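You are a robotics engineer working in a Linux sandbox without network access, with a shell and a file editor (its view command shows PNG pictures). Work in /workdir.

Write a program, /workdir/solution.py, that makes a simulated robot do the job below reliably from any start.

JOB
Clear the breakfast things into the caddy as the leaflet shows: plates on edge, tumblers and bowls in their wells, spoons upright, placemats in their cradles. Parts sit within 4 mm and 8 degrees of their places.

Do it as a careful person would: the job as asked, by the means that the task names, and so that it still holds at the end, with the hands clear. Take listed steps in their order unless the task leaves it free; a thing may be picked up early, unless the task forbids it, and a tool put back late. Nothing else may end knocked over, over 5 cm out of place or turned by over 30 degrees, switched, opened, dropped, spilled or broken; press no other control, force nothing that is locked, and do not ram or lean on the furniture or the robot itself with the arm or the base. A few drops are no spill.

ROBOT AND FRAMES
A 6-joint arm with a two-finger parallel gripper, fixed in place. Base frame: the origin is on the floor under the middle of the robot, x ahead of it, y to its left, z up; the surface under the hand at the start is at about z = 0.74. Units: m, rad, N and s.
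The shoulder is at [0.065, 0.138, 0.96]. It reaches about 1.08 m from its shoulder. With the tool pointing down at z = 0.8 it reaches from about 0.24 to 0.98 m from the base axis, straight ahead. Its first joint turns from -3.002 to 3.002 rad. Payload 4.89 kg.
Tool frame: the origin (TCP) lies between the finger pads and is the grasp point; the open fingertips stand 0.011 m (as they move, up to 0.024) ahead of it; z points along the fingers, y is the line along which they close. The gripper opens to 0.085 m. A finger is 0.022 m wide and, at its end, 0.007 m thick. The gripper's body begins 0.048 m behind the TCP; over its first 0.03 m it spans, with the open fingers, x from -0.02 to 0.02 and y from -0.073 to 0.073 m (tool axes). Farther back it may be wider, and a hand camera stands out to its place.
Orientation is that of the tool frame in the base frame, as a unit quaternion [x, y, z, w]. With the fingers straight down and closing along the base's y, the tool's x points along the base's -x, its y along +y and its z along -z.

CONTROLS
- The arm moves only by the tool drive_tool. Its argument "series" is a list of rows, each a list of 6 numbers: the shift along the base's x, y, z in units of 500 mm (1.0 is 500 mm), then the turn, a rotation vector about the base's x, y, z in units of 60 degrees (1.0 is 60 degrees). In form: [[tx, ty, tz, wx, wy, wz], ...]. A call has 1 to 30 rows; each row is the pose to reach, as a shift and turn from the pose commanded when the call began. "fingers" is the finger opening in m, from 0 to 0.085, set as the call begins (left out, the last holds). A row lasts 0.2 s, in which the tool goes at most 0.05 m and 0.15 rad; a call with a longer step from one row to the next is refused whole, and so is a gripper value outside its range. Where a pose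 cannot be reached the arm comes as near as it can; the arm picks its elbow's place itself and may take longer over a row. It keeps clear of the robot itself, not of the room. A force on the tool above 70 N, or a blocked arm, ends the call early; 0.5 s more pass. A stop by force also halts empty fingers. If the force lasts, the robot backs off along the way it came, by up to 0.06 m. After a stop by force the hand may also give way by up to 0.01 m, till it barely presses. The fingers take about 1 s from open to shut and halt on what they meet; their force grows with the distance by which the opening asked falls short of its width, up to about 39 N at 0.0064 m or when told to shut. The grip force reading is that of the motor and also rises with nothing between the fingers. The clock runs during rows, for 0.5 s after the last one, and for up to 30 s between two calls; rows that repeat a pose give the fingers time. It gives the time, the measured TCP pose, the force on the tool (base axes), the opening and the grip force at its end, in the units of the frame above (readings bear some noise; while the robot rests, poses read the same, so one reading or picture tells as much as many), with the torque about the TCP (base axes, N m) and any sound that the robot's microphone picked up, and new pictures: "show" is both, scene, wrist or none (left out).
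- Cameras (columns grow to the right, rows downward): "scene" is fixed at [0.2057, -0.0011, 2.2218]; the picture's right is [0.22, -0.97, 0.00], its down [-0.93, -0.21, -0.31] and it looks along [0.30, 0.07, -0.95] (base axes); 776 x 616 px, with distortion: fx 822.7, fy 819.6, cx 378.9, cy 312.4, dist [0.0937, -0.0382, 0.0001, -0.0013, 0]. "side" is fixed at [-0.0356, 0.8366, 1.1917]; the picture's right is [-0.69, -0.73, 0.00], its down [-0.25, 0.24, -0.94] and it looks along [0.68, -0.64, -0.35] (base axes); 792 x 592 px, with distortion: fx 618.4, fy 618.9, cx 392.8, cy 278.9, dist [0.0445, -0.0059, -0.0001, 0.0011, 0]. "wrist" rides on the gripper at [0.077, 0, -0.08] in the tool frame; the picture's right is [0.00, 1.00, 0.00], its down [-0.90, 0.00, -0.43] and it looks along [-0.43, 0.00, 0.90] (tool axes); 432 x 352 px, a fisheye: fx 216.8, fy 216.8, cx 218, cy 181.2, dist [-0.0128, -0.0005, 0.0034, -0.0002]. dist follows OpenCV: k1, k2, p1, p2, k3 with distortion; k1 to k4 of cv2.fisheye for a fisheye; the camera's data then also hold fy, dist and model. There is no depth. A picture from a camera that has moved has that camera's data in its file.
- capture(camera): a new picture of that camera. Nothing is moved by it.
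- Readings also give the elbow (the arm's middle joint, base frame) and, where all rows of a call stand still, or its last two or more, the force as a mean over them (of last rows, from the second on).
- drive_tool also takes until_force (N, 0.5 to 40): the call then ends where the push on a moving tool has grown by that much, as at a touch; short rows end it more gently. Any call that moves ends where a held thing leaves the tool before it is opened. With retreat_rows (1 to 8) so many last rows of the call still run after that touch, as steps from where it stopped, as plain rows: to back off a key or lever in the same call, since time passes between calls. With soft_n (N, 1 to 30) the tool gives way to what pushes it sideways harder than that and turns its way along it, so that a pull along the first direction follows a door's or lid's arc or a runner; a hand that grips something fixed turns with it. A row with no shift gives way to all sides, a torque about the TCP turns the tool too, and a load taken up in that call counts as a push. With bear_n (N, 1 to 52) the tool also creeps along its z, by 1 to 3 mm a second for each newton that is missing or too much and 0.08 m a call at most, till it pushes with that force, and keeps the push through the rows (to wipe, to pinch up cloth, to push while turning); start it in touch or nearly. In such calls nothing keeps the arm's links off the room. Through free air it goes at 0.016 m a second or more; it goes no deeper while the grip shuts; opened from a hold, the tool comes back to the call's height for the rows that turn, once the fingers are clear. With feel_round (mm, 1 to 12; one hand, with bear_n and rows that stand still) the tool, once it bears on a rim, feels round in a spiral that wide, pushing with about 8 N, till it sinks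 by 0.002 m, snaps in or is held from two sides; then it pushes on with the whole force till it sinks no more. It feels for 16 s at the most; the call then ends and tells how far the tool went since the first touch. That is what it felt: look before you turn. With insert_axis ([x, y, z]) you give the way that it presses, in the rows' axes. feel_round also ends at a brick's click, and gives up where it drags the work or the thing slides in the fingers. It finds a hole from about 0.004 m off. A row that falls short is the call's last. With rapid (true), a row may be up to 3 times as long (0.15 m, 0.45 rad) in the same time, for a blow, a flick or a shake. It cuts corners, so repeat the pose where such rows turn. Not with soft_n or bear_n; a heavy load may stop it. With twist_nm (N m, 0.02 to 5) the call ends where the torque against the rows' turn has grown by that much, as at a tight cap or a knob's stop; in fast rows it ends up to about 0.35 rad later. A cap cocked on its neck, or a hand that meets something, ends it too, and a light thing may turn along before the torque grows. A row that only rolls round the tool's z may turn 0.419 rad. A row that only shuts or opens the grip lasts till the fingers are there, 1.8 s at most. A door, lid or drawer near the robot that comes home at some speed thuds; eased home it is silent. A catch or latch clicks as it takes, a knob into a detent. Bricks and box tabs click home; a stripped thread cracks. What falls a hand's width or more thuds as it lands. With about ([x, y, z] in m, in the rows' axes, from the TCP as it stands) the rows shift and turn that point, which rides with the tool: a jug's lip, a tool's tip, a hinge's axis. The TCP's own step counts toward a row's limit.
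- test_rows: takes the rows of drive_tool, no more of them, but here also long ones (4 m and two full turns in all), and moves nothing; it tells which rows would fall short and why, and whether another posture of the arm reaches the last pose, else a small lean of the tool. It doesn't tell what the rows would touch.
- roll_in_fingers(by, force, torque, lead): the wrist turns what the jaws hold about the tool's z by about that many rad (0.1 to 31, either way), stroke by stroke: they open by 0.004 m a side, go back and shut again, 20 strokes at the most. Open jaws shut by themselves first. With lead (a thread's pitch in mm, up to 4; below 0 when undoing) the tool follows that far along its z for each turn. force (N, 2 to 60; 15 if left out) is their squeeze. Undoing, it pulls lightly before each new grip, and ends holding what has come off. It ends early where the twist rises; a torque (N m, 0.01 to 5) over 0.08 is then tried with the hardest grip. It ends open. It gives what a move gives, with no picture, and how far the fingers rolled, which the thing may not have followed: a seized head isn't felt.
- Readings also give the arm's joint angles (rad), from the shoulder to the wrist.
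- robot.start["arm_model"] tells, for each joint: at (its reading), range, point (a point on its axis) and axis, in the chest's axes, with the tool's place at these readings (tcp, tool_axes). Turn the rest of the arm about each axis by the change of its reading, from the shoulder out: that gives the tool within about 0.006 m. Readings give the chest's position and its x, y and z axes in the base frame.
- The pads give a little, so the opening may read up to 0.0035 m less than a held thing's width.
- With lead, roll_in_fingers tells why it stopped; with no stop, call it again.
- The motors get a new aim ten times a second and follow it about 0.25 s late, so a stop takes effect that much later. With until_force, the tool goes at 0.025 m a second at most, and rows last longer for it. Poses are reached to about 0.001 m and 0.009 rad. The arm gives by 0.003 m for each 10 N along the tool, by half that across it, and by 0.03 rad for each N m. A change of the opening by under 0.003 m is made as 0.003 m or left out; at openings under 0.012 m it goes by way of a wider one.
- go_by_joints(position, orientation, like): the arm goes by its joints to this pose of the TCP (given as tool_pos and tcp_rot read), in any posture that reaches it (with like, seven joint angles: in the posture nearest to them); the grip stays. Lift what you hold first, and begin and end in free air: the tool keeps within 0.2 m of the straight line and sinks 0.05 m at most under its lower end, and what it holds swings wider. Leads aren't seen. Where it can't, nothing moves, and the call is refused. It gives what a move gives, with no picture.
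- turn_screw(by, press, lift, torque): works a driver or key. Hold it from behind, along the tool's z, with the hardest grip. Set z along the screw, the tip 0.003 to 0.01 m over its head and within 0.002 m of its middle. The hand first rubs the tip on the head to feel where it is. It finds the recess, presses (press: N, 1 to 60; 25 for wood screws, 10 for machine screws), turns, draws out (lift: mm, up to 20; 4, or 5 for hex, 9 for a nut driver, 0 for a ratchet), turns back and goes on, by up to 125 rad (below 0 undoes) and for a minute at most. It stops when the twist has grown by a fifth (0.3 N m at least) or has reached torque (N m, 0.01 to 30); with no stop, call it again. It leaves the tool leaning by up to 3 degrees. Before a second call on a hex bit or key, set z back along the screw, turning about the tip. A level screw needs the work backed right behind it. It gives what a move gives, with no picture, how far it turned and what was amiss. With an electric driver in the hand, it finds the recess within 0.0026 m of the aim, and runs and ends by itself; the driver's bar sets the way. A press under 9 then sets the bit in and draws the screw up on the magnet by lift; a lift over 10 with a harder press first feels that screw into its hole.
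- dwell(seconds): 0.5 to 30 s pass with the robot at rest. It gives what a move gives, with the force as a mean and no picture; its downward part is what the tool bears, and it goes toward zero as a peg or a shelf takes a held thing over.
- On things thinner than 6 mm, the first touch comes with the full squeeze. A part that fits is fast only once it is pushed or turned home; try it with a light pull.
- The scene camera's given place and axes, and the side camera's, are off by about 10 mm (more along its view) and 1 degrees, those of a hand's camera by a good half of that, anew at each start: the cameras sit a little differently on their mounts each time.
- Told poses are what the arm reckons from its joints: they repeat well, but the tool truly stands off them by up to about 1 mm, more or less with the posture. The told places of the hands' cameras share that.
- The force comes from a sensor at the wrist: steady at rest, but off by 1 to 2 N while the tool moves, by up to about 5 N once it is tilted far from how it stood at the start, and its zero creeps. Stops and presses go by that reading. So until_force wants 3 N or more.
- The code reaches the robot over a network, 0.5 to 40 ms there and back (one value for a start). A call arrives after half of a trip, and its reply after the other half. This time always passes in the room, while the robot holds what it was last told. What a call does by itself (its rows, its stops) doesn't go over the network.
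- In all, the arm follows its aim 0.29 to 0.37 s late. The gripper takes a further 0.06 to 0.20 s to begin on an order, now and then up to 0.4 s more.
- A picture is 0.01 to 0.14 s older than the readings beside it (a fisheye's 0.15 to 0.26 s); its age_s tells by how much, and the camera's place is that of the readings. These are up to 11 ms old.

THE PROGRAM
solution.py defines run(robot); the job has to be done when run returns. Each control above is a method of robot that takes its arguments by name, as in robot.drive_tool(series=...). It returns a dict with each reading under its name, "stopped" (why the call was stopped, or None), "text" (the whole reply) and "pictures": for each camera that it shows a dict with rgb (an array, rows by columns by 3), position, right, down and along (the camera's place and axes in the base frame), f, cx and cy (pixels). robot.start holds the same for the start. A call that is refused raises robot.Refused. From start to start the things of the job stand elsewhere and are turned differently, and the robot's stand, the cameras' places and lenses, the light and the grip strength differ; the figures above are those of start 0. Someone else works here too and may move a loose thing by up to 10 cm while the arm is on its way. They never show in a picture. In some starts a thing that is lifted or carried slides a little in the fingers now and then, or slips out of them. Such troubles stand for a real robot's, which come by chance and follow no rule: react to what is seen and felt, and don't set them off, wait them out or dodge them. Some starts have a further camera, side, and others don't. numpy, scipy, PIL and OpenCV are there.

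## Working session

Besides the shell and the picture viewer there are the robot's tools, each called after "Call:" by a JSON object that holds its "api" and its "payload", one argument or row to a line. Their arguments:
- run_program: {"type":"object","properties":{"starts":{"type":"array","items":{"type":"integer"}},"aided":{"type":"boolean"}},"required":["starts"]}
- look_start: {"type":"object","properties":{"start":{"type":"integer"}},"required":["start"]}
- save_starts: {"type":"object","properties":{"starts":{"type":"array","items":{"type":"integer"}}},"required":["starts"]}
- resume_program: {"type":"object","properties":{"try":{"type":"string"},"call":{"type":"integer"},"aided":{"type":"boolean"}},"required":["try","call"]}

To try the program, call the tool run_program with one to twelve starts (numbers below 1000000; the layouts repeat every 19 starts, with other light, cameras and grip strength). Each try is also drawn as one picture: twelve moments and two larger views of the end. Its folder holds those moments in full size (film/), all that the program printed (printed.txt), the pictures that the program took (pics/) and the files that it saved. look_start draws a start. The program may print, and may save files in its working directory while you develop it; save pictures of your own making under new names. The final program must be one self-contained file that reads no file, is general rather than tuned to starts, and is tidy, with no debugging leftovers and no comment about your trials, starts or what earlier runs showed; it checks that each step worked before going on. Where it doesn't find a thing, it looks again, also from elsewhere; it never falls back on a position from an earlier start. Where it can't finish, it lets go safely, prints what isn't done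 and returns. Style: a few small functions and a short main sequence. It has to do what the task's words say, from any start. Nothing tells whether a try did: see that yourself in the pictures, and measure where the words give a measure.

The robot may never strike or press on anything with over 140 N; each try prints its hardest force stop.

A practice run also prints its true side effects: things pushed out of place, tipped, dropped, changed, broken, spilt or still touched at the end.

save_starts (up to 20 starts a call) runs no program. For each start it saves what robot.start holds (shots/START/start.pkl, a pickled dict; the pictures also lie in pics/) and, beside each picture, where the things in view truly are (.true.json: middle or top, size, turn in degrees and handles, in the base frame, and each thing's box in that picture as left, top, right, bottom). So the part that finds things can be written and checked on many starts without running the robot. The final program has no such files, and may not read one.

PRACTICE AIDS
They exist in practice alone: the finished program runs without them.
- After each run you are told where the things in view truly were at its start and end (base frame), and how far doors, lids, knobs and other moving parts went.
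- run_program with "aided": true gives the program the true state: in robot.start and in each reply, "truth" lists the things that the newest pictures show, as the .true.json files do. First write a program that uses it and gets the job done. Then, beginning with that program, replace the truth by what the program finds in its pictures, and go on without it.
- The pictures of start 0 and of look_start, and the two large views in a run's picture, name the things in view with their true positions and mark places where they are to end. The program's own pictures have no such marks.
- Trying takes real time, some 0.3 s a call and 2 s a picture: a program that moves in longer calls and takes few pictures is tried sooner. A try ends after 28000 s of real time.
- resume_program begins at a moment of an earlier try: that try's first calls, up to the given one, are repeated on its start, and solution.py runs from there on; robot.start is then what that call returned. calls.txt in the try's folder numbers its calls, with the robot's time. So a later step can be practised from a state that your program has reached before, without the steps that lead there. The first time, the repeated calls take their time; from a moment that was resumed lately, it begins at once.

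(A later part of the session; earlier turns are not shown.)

View /workdir/v/scene_0.png

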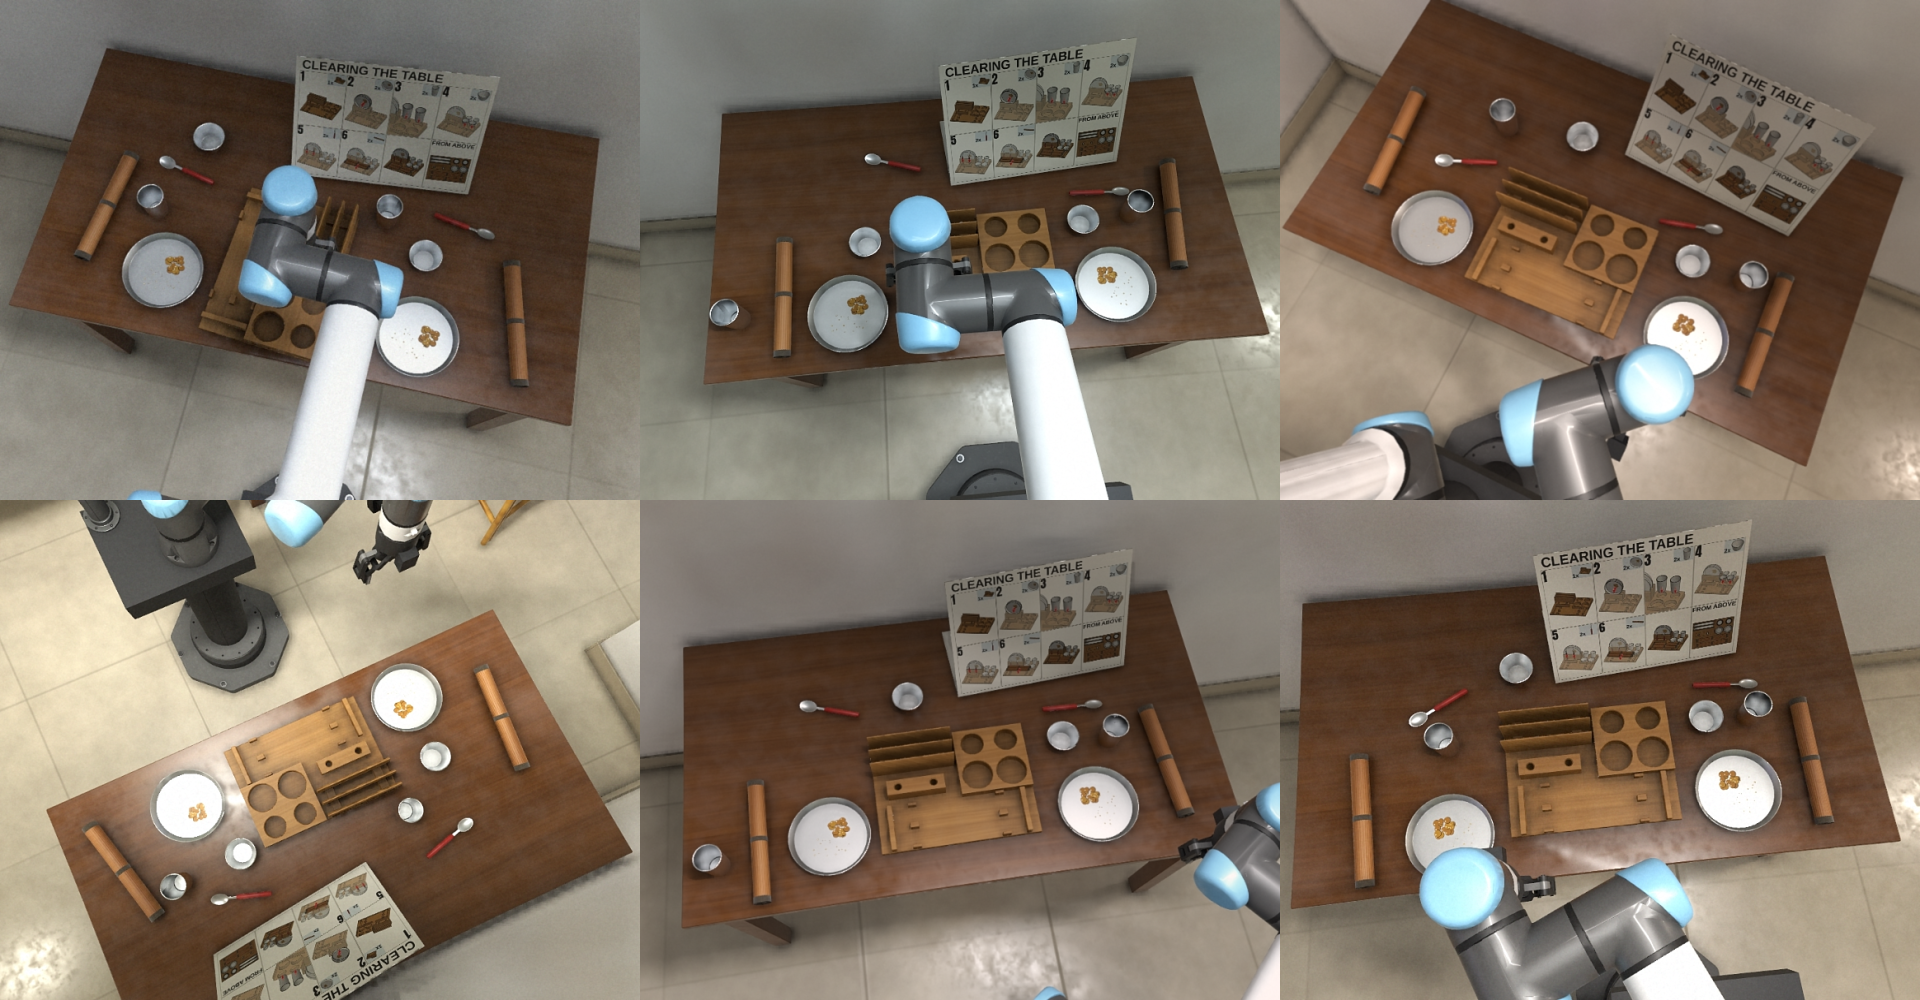

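View /workdir/v/scene_6.png

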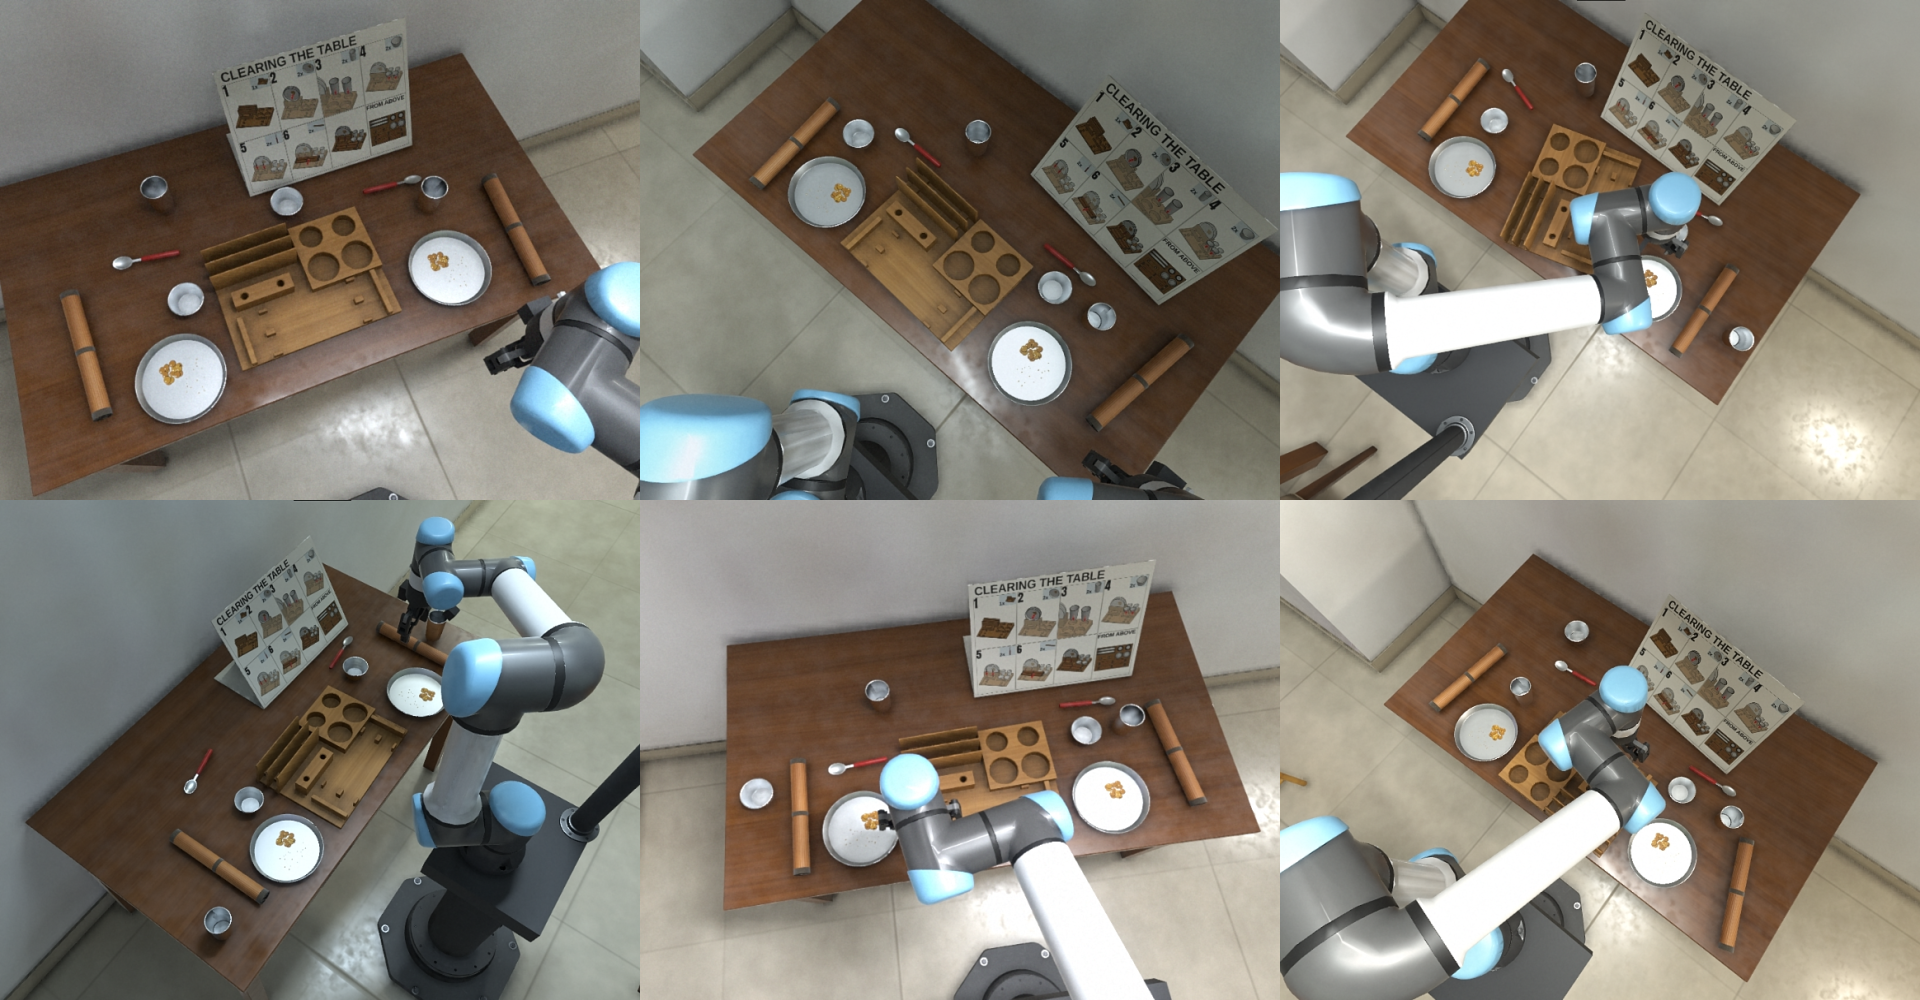

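View /workdir/v/scene_12.png

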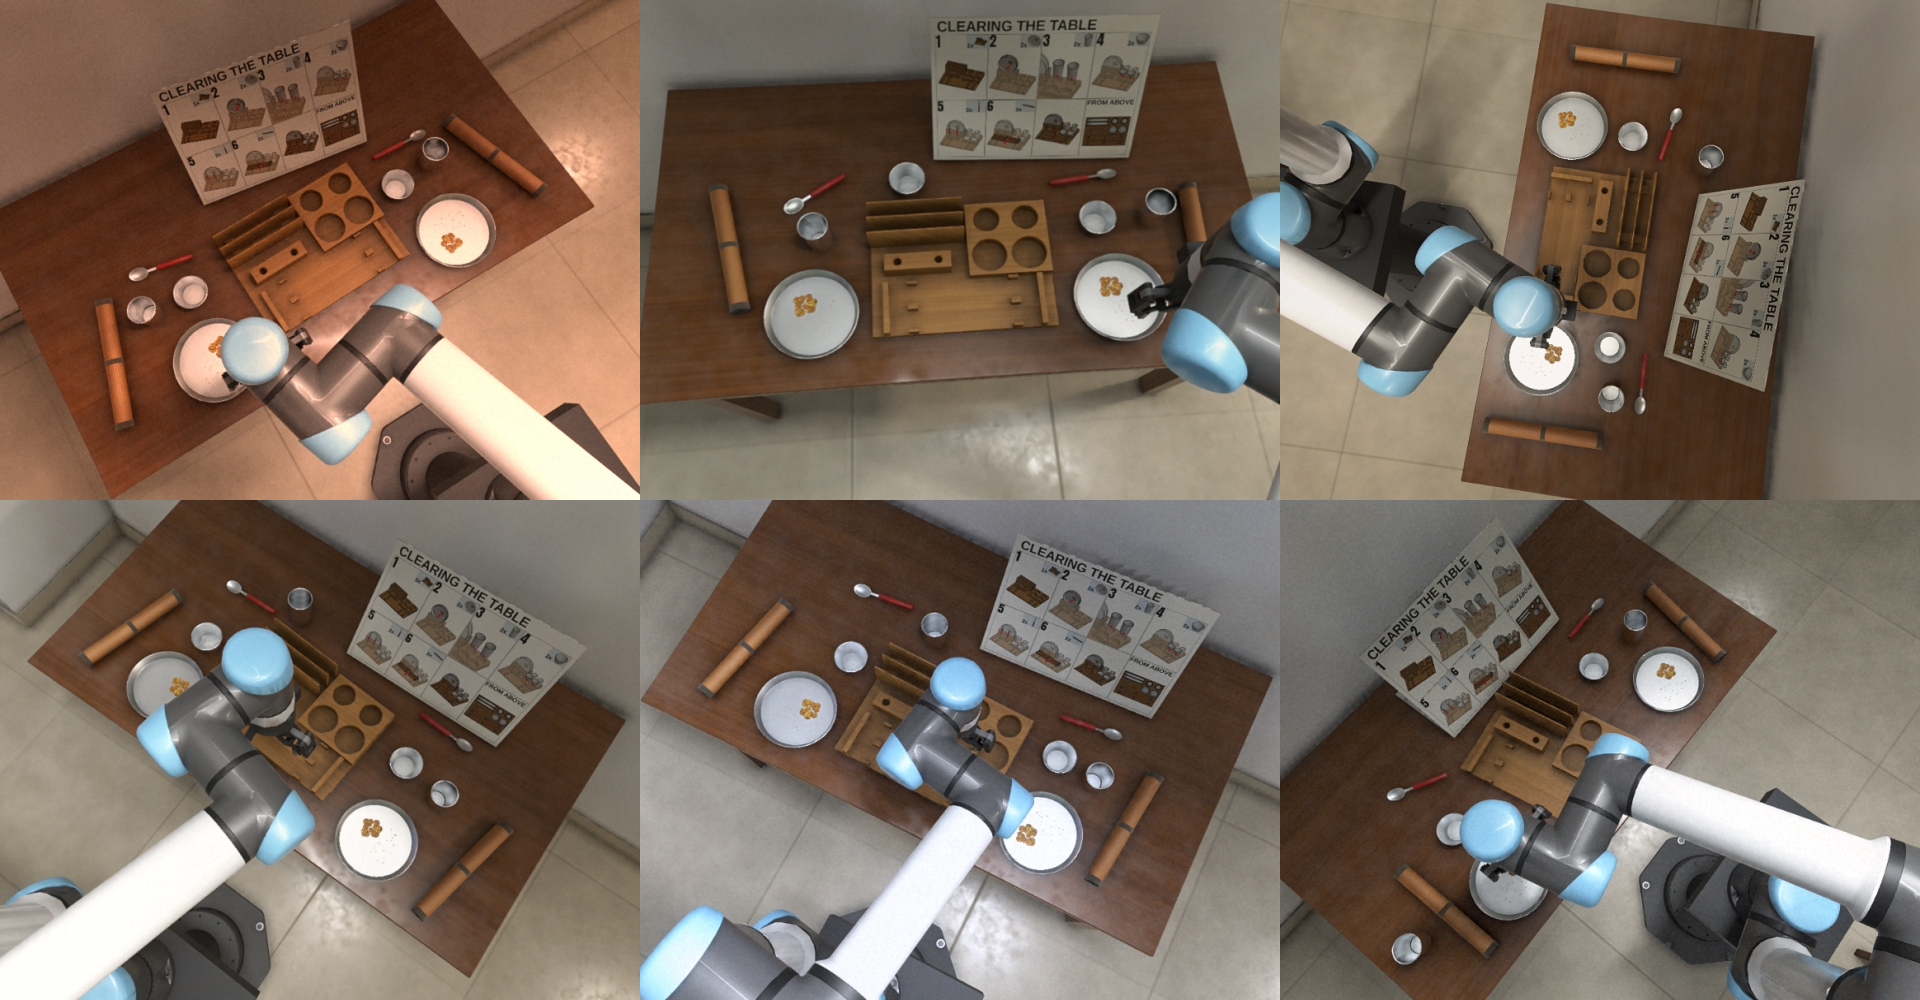

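```bash
cd /workdir; mkdir -p dev; cat > dev/base.py <<'E'
import pickle, sys, os
import numpy as np, cv2
from scipy.spatial.transform import Rotation as Rot
def unit(v):
    v=np.asarray(v,float); return v/np.linalg.norm(v)
def frame(z,y):
    z=unit(z); y=unit(np.asarray(y,float)-np.dot(y,z)*z); return np.column_stack([np.cross(y,z),y,z])
def Rz(a): return Rot.from_rotvec([0,0,a]).as_matrix()
def rv(v): return Rot.from_rotvec(v).as_matrix()
DOWN=frame([0,0,-1],[0,1,0])
class Arm:
    def __init__(s,robot):
        s.robot=robot; s.log=[]; s.take(robot.start)
    def take(s,r):
        s.r=r; s.p=np.array(r['tool_pos']); s.R=Rot.from_quat(r['tcp_rot']).as_matrix(); return r
    def move(s,p=None,R=None,step=0.045,turn=0.14,hold=0,**kw):
        p=s.p if p is None else np.asarray(p,float); R=s.R if R is None else R
        while True:
            d=p-s.p; w=Rot.from_matrix(R@s.R.T).as_rotvec()
            n=max(1,int(np.ceil(max(np.linalg.norm(d)/step,np.linalg.norm(w)/turn))))
            m=min(n,30-hold)
            rows=[list(np.r_[d/0.5,w/(np.pi/3)]*(i+1)/n) for i in range(m)]
            k=dict(kw)
            if m<n: k.pop('show',None)
            else: rows+= [rows[-1]]*hold
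            r=s.take(s.robot.drive_tool(series=rows,**k))
            if m==n or r['stopped']: return r
    def snap(s,cam='wrist',tag=''):
        r=s.robot.capture(camera=cam)
        s.log.append(dict(tag=tag,cam=cam,pic=r['pictures'][cam],p=s.p,R=s.R,truth=r.get('truth'),width=s.r['width']))
        return r['pictures'][cam]
    def save(s,name='log.pkl'): pickle.dump(s.log,open(name,'wb'))
CAM_P=np.array([0.077,0,-0.08]); CAM_R=np.column_stack([[0,1,0],[-0.903,0,-0.4297],[-0.4297,0,0.903]])
def cam_pose(eye,target,right):
    z=unit(np.asarray(target)-eye); x=unit(np.asarray(right,float)-np.dot(right,z)*z)
    Rc=np.column_stack([x,np.cross(z,x),z]); R=Rc@CAM_R.T
    return np.asarray(eye)-R@CAM_P, Rot.from_matrix(R).as_matrix()
E
cat > dev/e1.py <<'E'
def run(robot):
    print(os.getcwd(), os.listdir('.'), os.path.exists('/workdir/dev'))
    a=Arm(robot)
    print(robot.start['truth'] if 'truth' in robot.start else None)
    L=np.array([0.98,0.014,0.873]); yaw=np.radians(-4)
    n=Rz(yaw)@np.array([-0.85,0,0.53]); up=Rz(yaw)@np.array([0.53,0,0.85]); left=Rz(yaw)@np.array([0,1,0])
    for v in (0.075,-0.06):
        for u in (0.15,0.05,-0.05,-0.15)[::1 if v>0 else -1]:
            t=L+left*u+up*v
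            p,R=cam_pose(t+n*0.165+up*0.02,t+up*0.03,left)
            r=a.move(p,R,hold=2); print(r['stopped'],a.p-p)
            a.snap(tag='leaf')
    print(r['text'])
    a.move([0.7,0,1.05],DOWN)
    C=np.array([0.658,0.07,0.76])
    for eye,t,right in [((0,0,0.3),(0,0,0),(0,1,0)),((-0.2,0,0.22),(0,0,0),(0,1,0)),((-0.2,0.1,0.16),(0,0.1,0),(0,1,0)),((-0.2,-0.1,0.16),(0,-0.1,0),(0,1,0)),
        ((-0.07,-0.1,0.19),(-0.07,-0.1,0),(0,1,0)),((0.06,-0.1,0.2),(0.06,-0.1,0),(0,1,0)),((0.09,0.09,0.22),(0.09,0.09,0),(0,1,0)),((-0.07,0.1,0.19),(-0.07,0.1,0),(0,1,0)),
        ((-0.05,0.3,0.15),(-0.05,0.1,0),(1,0,0)),((0.09,0.3,0.18),(0.09,0.1,0),(1,0,0)),((0.0,0.0,0.3),(0,0,0),(0,1,0)),((-0.05,-0.28,0.17),(-0.05,-0.1,0),(-1,0,0)),((0.07,-0.28,0.19),(0.07,-0.1,0),(-1,0,0))]:
        p,R=cam_pose(C+eye,C+t,right)
        a.move([a.p[0],a.p[1],max(a.p[2],0.96)])
        a.move([p[0],p[1],max(p[2],0.96)],R)
        r=a.move(p,R,hold=2); print(r['stopped'],a.p-p,r['joint angles'])
        a.snap(tag='caddy')
    a.move([0.5,0,1.05],DOWN)
    a.save()
E
cat dev/base.py dev/e1.py > solution.py
```

```text
(no output)
```

Call:
{"api": "run_program", "payload": {
  "starts": [14],
  "aided": true
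}}

```text
start 14: the program ran to its end; ended at 78 s after 70 calls; force stops 0; side effects: none; picture: runs/002_start14/film.png
truly, at the start (base frame, m): clearing caddy middle [0.658, 0.07, 0.784], turned -90.0 degrees; breakfast plate middle [0.557, 0.36, 0.75], turned 90.0 degrees; steel curry bowl middle [0.713, 0.348, 0.759], turned -85.0 degrees; steel tumbler middle [0.903, 0.305, 0.782], turned -118.0 degrees; breakfast spoon middle [0.805, 0.378, 0.746], turned 79.0 degrees; rolled placemat middle [0.663, 0.556, 0.757], turned 0.0 degrees; breakfast plate middle [0.575, -0.235, 0.75], turned -20.0 degrees; steel curry bowl middle [0.735, -0.185, 0.759], turned -90.0 degrees; steel tumbler middle [0.753, -0.293, 0.782], turned -89.0 degrees; breakfast spoon middle [0.825, -0.261, 0.746], turned -88.0 degrees; rolled placemat middle [0.61, -0.408, 0.757], turned 1.0 degrees; leaflet middle [0.98, 0.014, 0.873], turned -94.0 degrees
truly, at the end (base frame, m): clearing caddy middle [0.658, 0.07, 0.784], turned -90.0 degrees; breakfast plate middle [0.557, 0.36, 0.75], turned 90.0 degrees; steel curry bowl middle [0.713, 0.348, 0.759], turned -85.0 degrees; steel tumbler middle [0.903, 0.305, 0.782], turned -118.0 degrees; breakfast spoon middle [0.805, 0.378, 0.746], turned 79.0 degrees; rolled placemat middle [0.663, 0.556, 0.757], turned 0.0 degrees; breakfast plate middle [0.575, -0.235, 0.75], turned -20.0 degrees; steel curry bowl middle [0.735, -0.185, 0.759], turned -90.0 degrees; steel tumbler middle [0.753, -0.293, 0.782], turned -89.0 degrees; breakfast spoon middle [0.825, -0.261, 0.746], turned -88.0 degrees; rolled placemat middle [0.61, -0.408, 0.757], turned 1.0 degrees
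0.74, 0.825]}, {'name': 'breakfast spoon', 'centre': [0.825, -0.261, 0.746], 'size': [0.145, 0.027, 0.012], 'yaw': -88.0, 'tilt': 18, 'foot_top_z': [0.736, 0.756]}, {'name': 'rolled placemat', 'centre': [0.61, -0.408, 0.757], 'size': [0.28, 0.036, 0.036], 'yaw': 1.0, 'tilt': 15, 'foot_top_z': [0.735, 0.779]}, {'name': 'leaflet', 'centre': [0.98, 0.014, 0.873], 'size': [0.42, 0.193, 0.265], 'yaw': -94.0, 'tilt': 0, 'foot_top_z': [0.74, 1.005]}]
None [-0.00046163  0.00012184 -0.00028196]
None [ 0.00051402 -0.00022175  0.00041804]
None [ 3.89669056e-04 -6.53463760e-05  3.18035609e-04]
None [-0.00063468 -0.00020894 -0.00018196]
None [ 5.41024226e-04  9.99829536e-05 -3.19643913e-05]
None [ 0.00016538  0.00074358 -0.00023196]
None [-1.02705228e-05 -4.12827098e-04  1.68035609e-04]
None [-2.85917897e-04 -1.69232124e-04 -3.19643913e-05]
time_s: 14.6
tool_pos: [0.9382, 0.1671, 0.9071]
tcp_rot: [0.036, 0.95, -0.011, 0.31]
force: [1.1, 1.4, -0.5]
mean force: [0.97, 2.07, -0.47]
wrist_torque: [-0.13, 0.1, -0.13]
width: 0.0853
grasp_force: 0.1
joint angles: [0.059, 0.862, 0.0, 1.222, 2.709, 1.648, 0.11]
elbow: [0.382, 0.0261, 1.2372]
joints allow a turn about the tool's z of: [2.967, -3.142]
chest position: [0.0, -0.0002, 0.96]
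chest axes: [[1.0, 0.0001, 0.0], [-0.0001, 1.0, 0.0], [0.0, 0.0, 1.0]]
None [ 0.000145  -0.0004     0.0003269] [-0.089, 0.648, 0.0, 1.136, 1.335, 1.607, -0.072]
None [ 0.00043687 -0.0003      0.00038778] [-0.155, 0.038, 0.0, 2.243, 2.573, 1.522, -0.148]
None [ 0.00049235  0.0002     -0.00015425] [0.089, 0.22, 0.0, 2.304, 2.978, 1.607, 0.075]
None [ 0.00079235  0.0003     -0.00015425] [-0.415, 0.141, 0.0, 2.389, 2.946, 1.398, -0.377]
None [ 0.000345  -0.0003    -0.0004731] [-0.248, 0.579, 0.0, 1.559, 1.709, 1.676, -0.223]
None [ 0.000245  -0.0004     0.0003269] [-0.206, 0.864, 0.0, 1.021, 1.449, 1.66, -0.194]
None [-0.000255  -0.0005     0.0001269] [0.03, 0.986, 0.0, 0.733, 1.272, 1.553, 0.023]
None [0.000445  0.0006    0.0006269] [0.056, 0.623, 0.0, 1.478, 1.656, 1.55, 0.051]
None [ 0.0004     -0.00014548 -0.00082786] [0.401, 0.559, 0.0, 1.583, 1.934, 2.016, 2.019]
None [-1.00000000e-04 -2.93676647e-04  5.29475680e-04] [0.309, 0.773, 0.0, 1.143, 1.791, 1.944, 1.899]
None [0.000245  0.001     0.0003269] [-0.087, 0.644, 0.0, 1.141, 1.344, 1.604, -0.082]
None [-3.00000000e-04  3.87708081e-04 -3.82191838e-05] [-0.576, 0.361, 0.0, 1.831, 1.983, 1.265, -2.175]
None [-0.0003      0.00014112 -0.00061532] [-0.468, 0.574, 0.0, 1.459, 1.885, 1.288, -2.056]
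```

```bash
cd /workdir; ls runs runs/002_start14 | head -30; head -c 300 runs/002_start14/printed.txt; echo; head -5 runs/002_start14/calls.txt; cat > dev/vis.py <<'E'
import pickle, numpy as np, cv2
def rect(pic,size=(800,650),f=430):
    K=np.array([[pic['f'],0,pic['cx']],[0,pic['fy'],pic['cy']],[0,0,1.]])
    P=np.array([[f,0,size[0]/2],[0,f,size[1]/2],[0,0,1.]])
    m1,m2=cv2.fisheye.initUndistortRectifyMap(K,np.array(pic['dist'],float),np.eye(3),P,size,cv2.CV_32FC1)
    return cv2.remap(pic['rgb'][:,:,::-1],m1,m2,cv2.INTER_CUBIC)
def mont(ims,n):
    ims=list(ims)
    while len(ims)%n: ims.append(np.zeros_like(ims[0]))
    return np.vstack([np.hstack(ims[i:i+n]) for i in range(0,len(ims),n)])
E
python3 - <<'E'
import sys; sys.path.insert(0,'dev')
from vis import *
import glob
L=pickle.load(open(glob.glob('runs/002_start14/**/log.pkl',recursive=True)[0],'rb'))
ims=[rect(l['pic'],(640,520),520)[::-1,::-1] for l in L if l['tag']=='leaf']
cv2.imwrite('v/a.png',mont([ims[i] for i in (0,1,3,7,6,4)],3))
E
```

```text
runs:
002_start14

runs/002_start14:
calls.txt
film
film.png
log.pkl
pics
printed.txt
solution.py
/workdir/runs/002_start14 ['.link', 'solution.py', 'printed.txt', 'pics'] True
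[{'name': 'clearing caddy', 'centre': [0.658, 0.07, 0.784], 'size': [0.36, 0.265, 0.088], 'yaw': -90.0, 'tilt': 0, 'foot_top_z': [0.74, 0.828]}, {'name': 'breakfast plate', 'centre': [0.557, 0.36, 0.75], 'size': [0.18, 0.
1 3.2 s drive_tool
2 3.2 s capture
3 4.9 s drive_tool
4 4.9 s capture
5 6.5 s drive_tool
```

View /workdir/v/a.png

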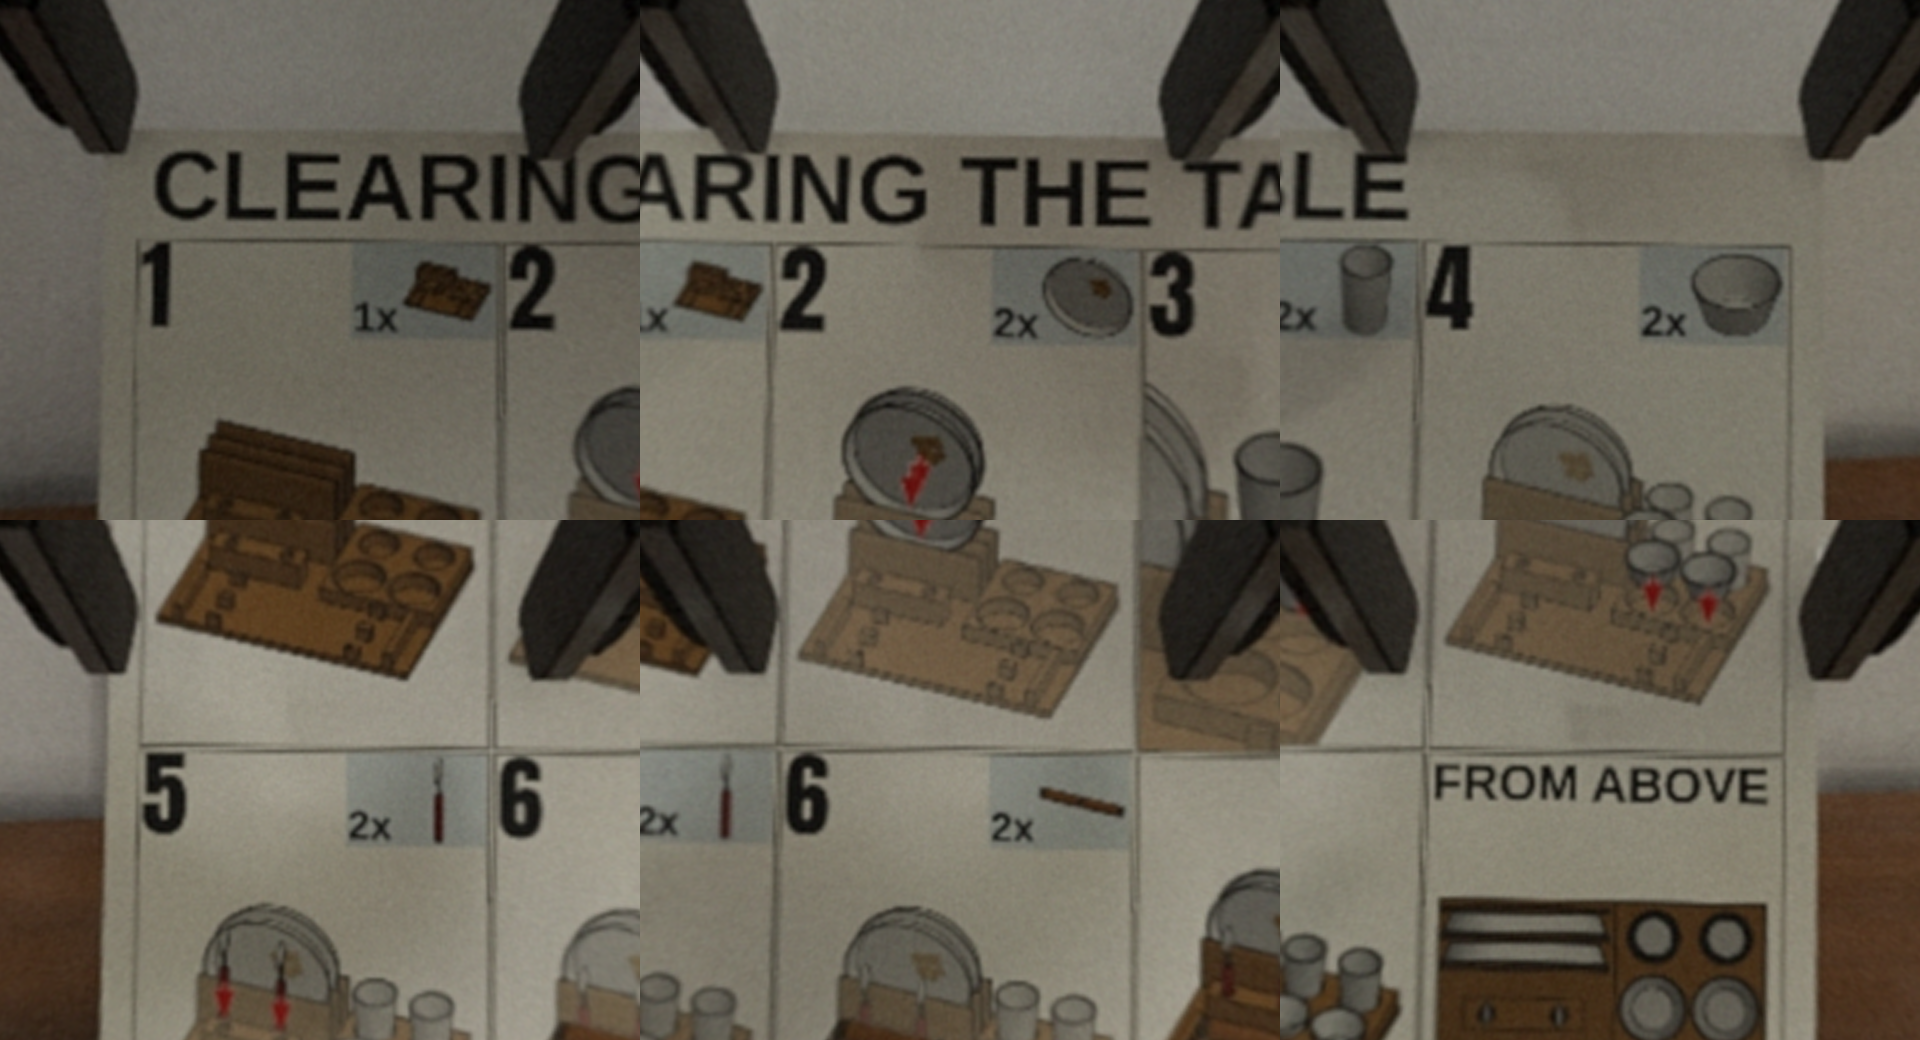

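```bash
cd /workdir; python3 - <<'E'
import sys; sys.path.insert(0,'dev')
from vis import *
L=pickle.load(open('runs/002_start14/log.pkl','rb'))
def rect2(pic,size,f,cy):
    K=np.array([[pic['f'],0,pic['cx']],[0,pic['fy'],pic['cy']],[0,0,1.]])
    P=np.array([[f,0,size[0]/2],[0,f,cy],[0,0,1.]])
    m1,m2=cv2.fisheye.initUndistortRectifyMap(K,np.array(pic['dist'],float),np.eye(3),P,size,cv2.CV_32FC1)
    return cv2.remap(pic['rgb'][:,:,::-1],m1,m2,cv2.INTER_CUBIC)
ims=[np.clip(rect2(L[i]['pic'],(640,480),900,720)[::-1,::-1]*1.7,0,255).astype(np.uint8) for i in (7,6,5,4)]
cv2.imwrite('v/a.png',mont(ims,2))
ims=[np.clip(rect(l['pic'],(640,480),400)[::-1,::-1]*1.6,0,255).astype(np.uint8) for l in L if l['tag']=='caddy']
cv2.imwrite('v/b.png',mont([ims[i] for i in (0,1,2,3,6,8,9,11,12)],3))
E
```

```text
(no output)
```

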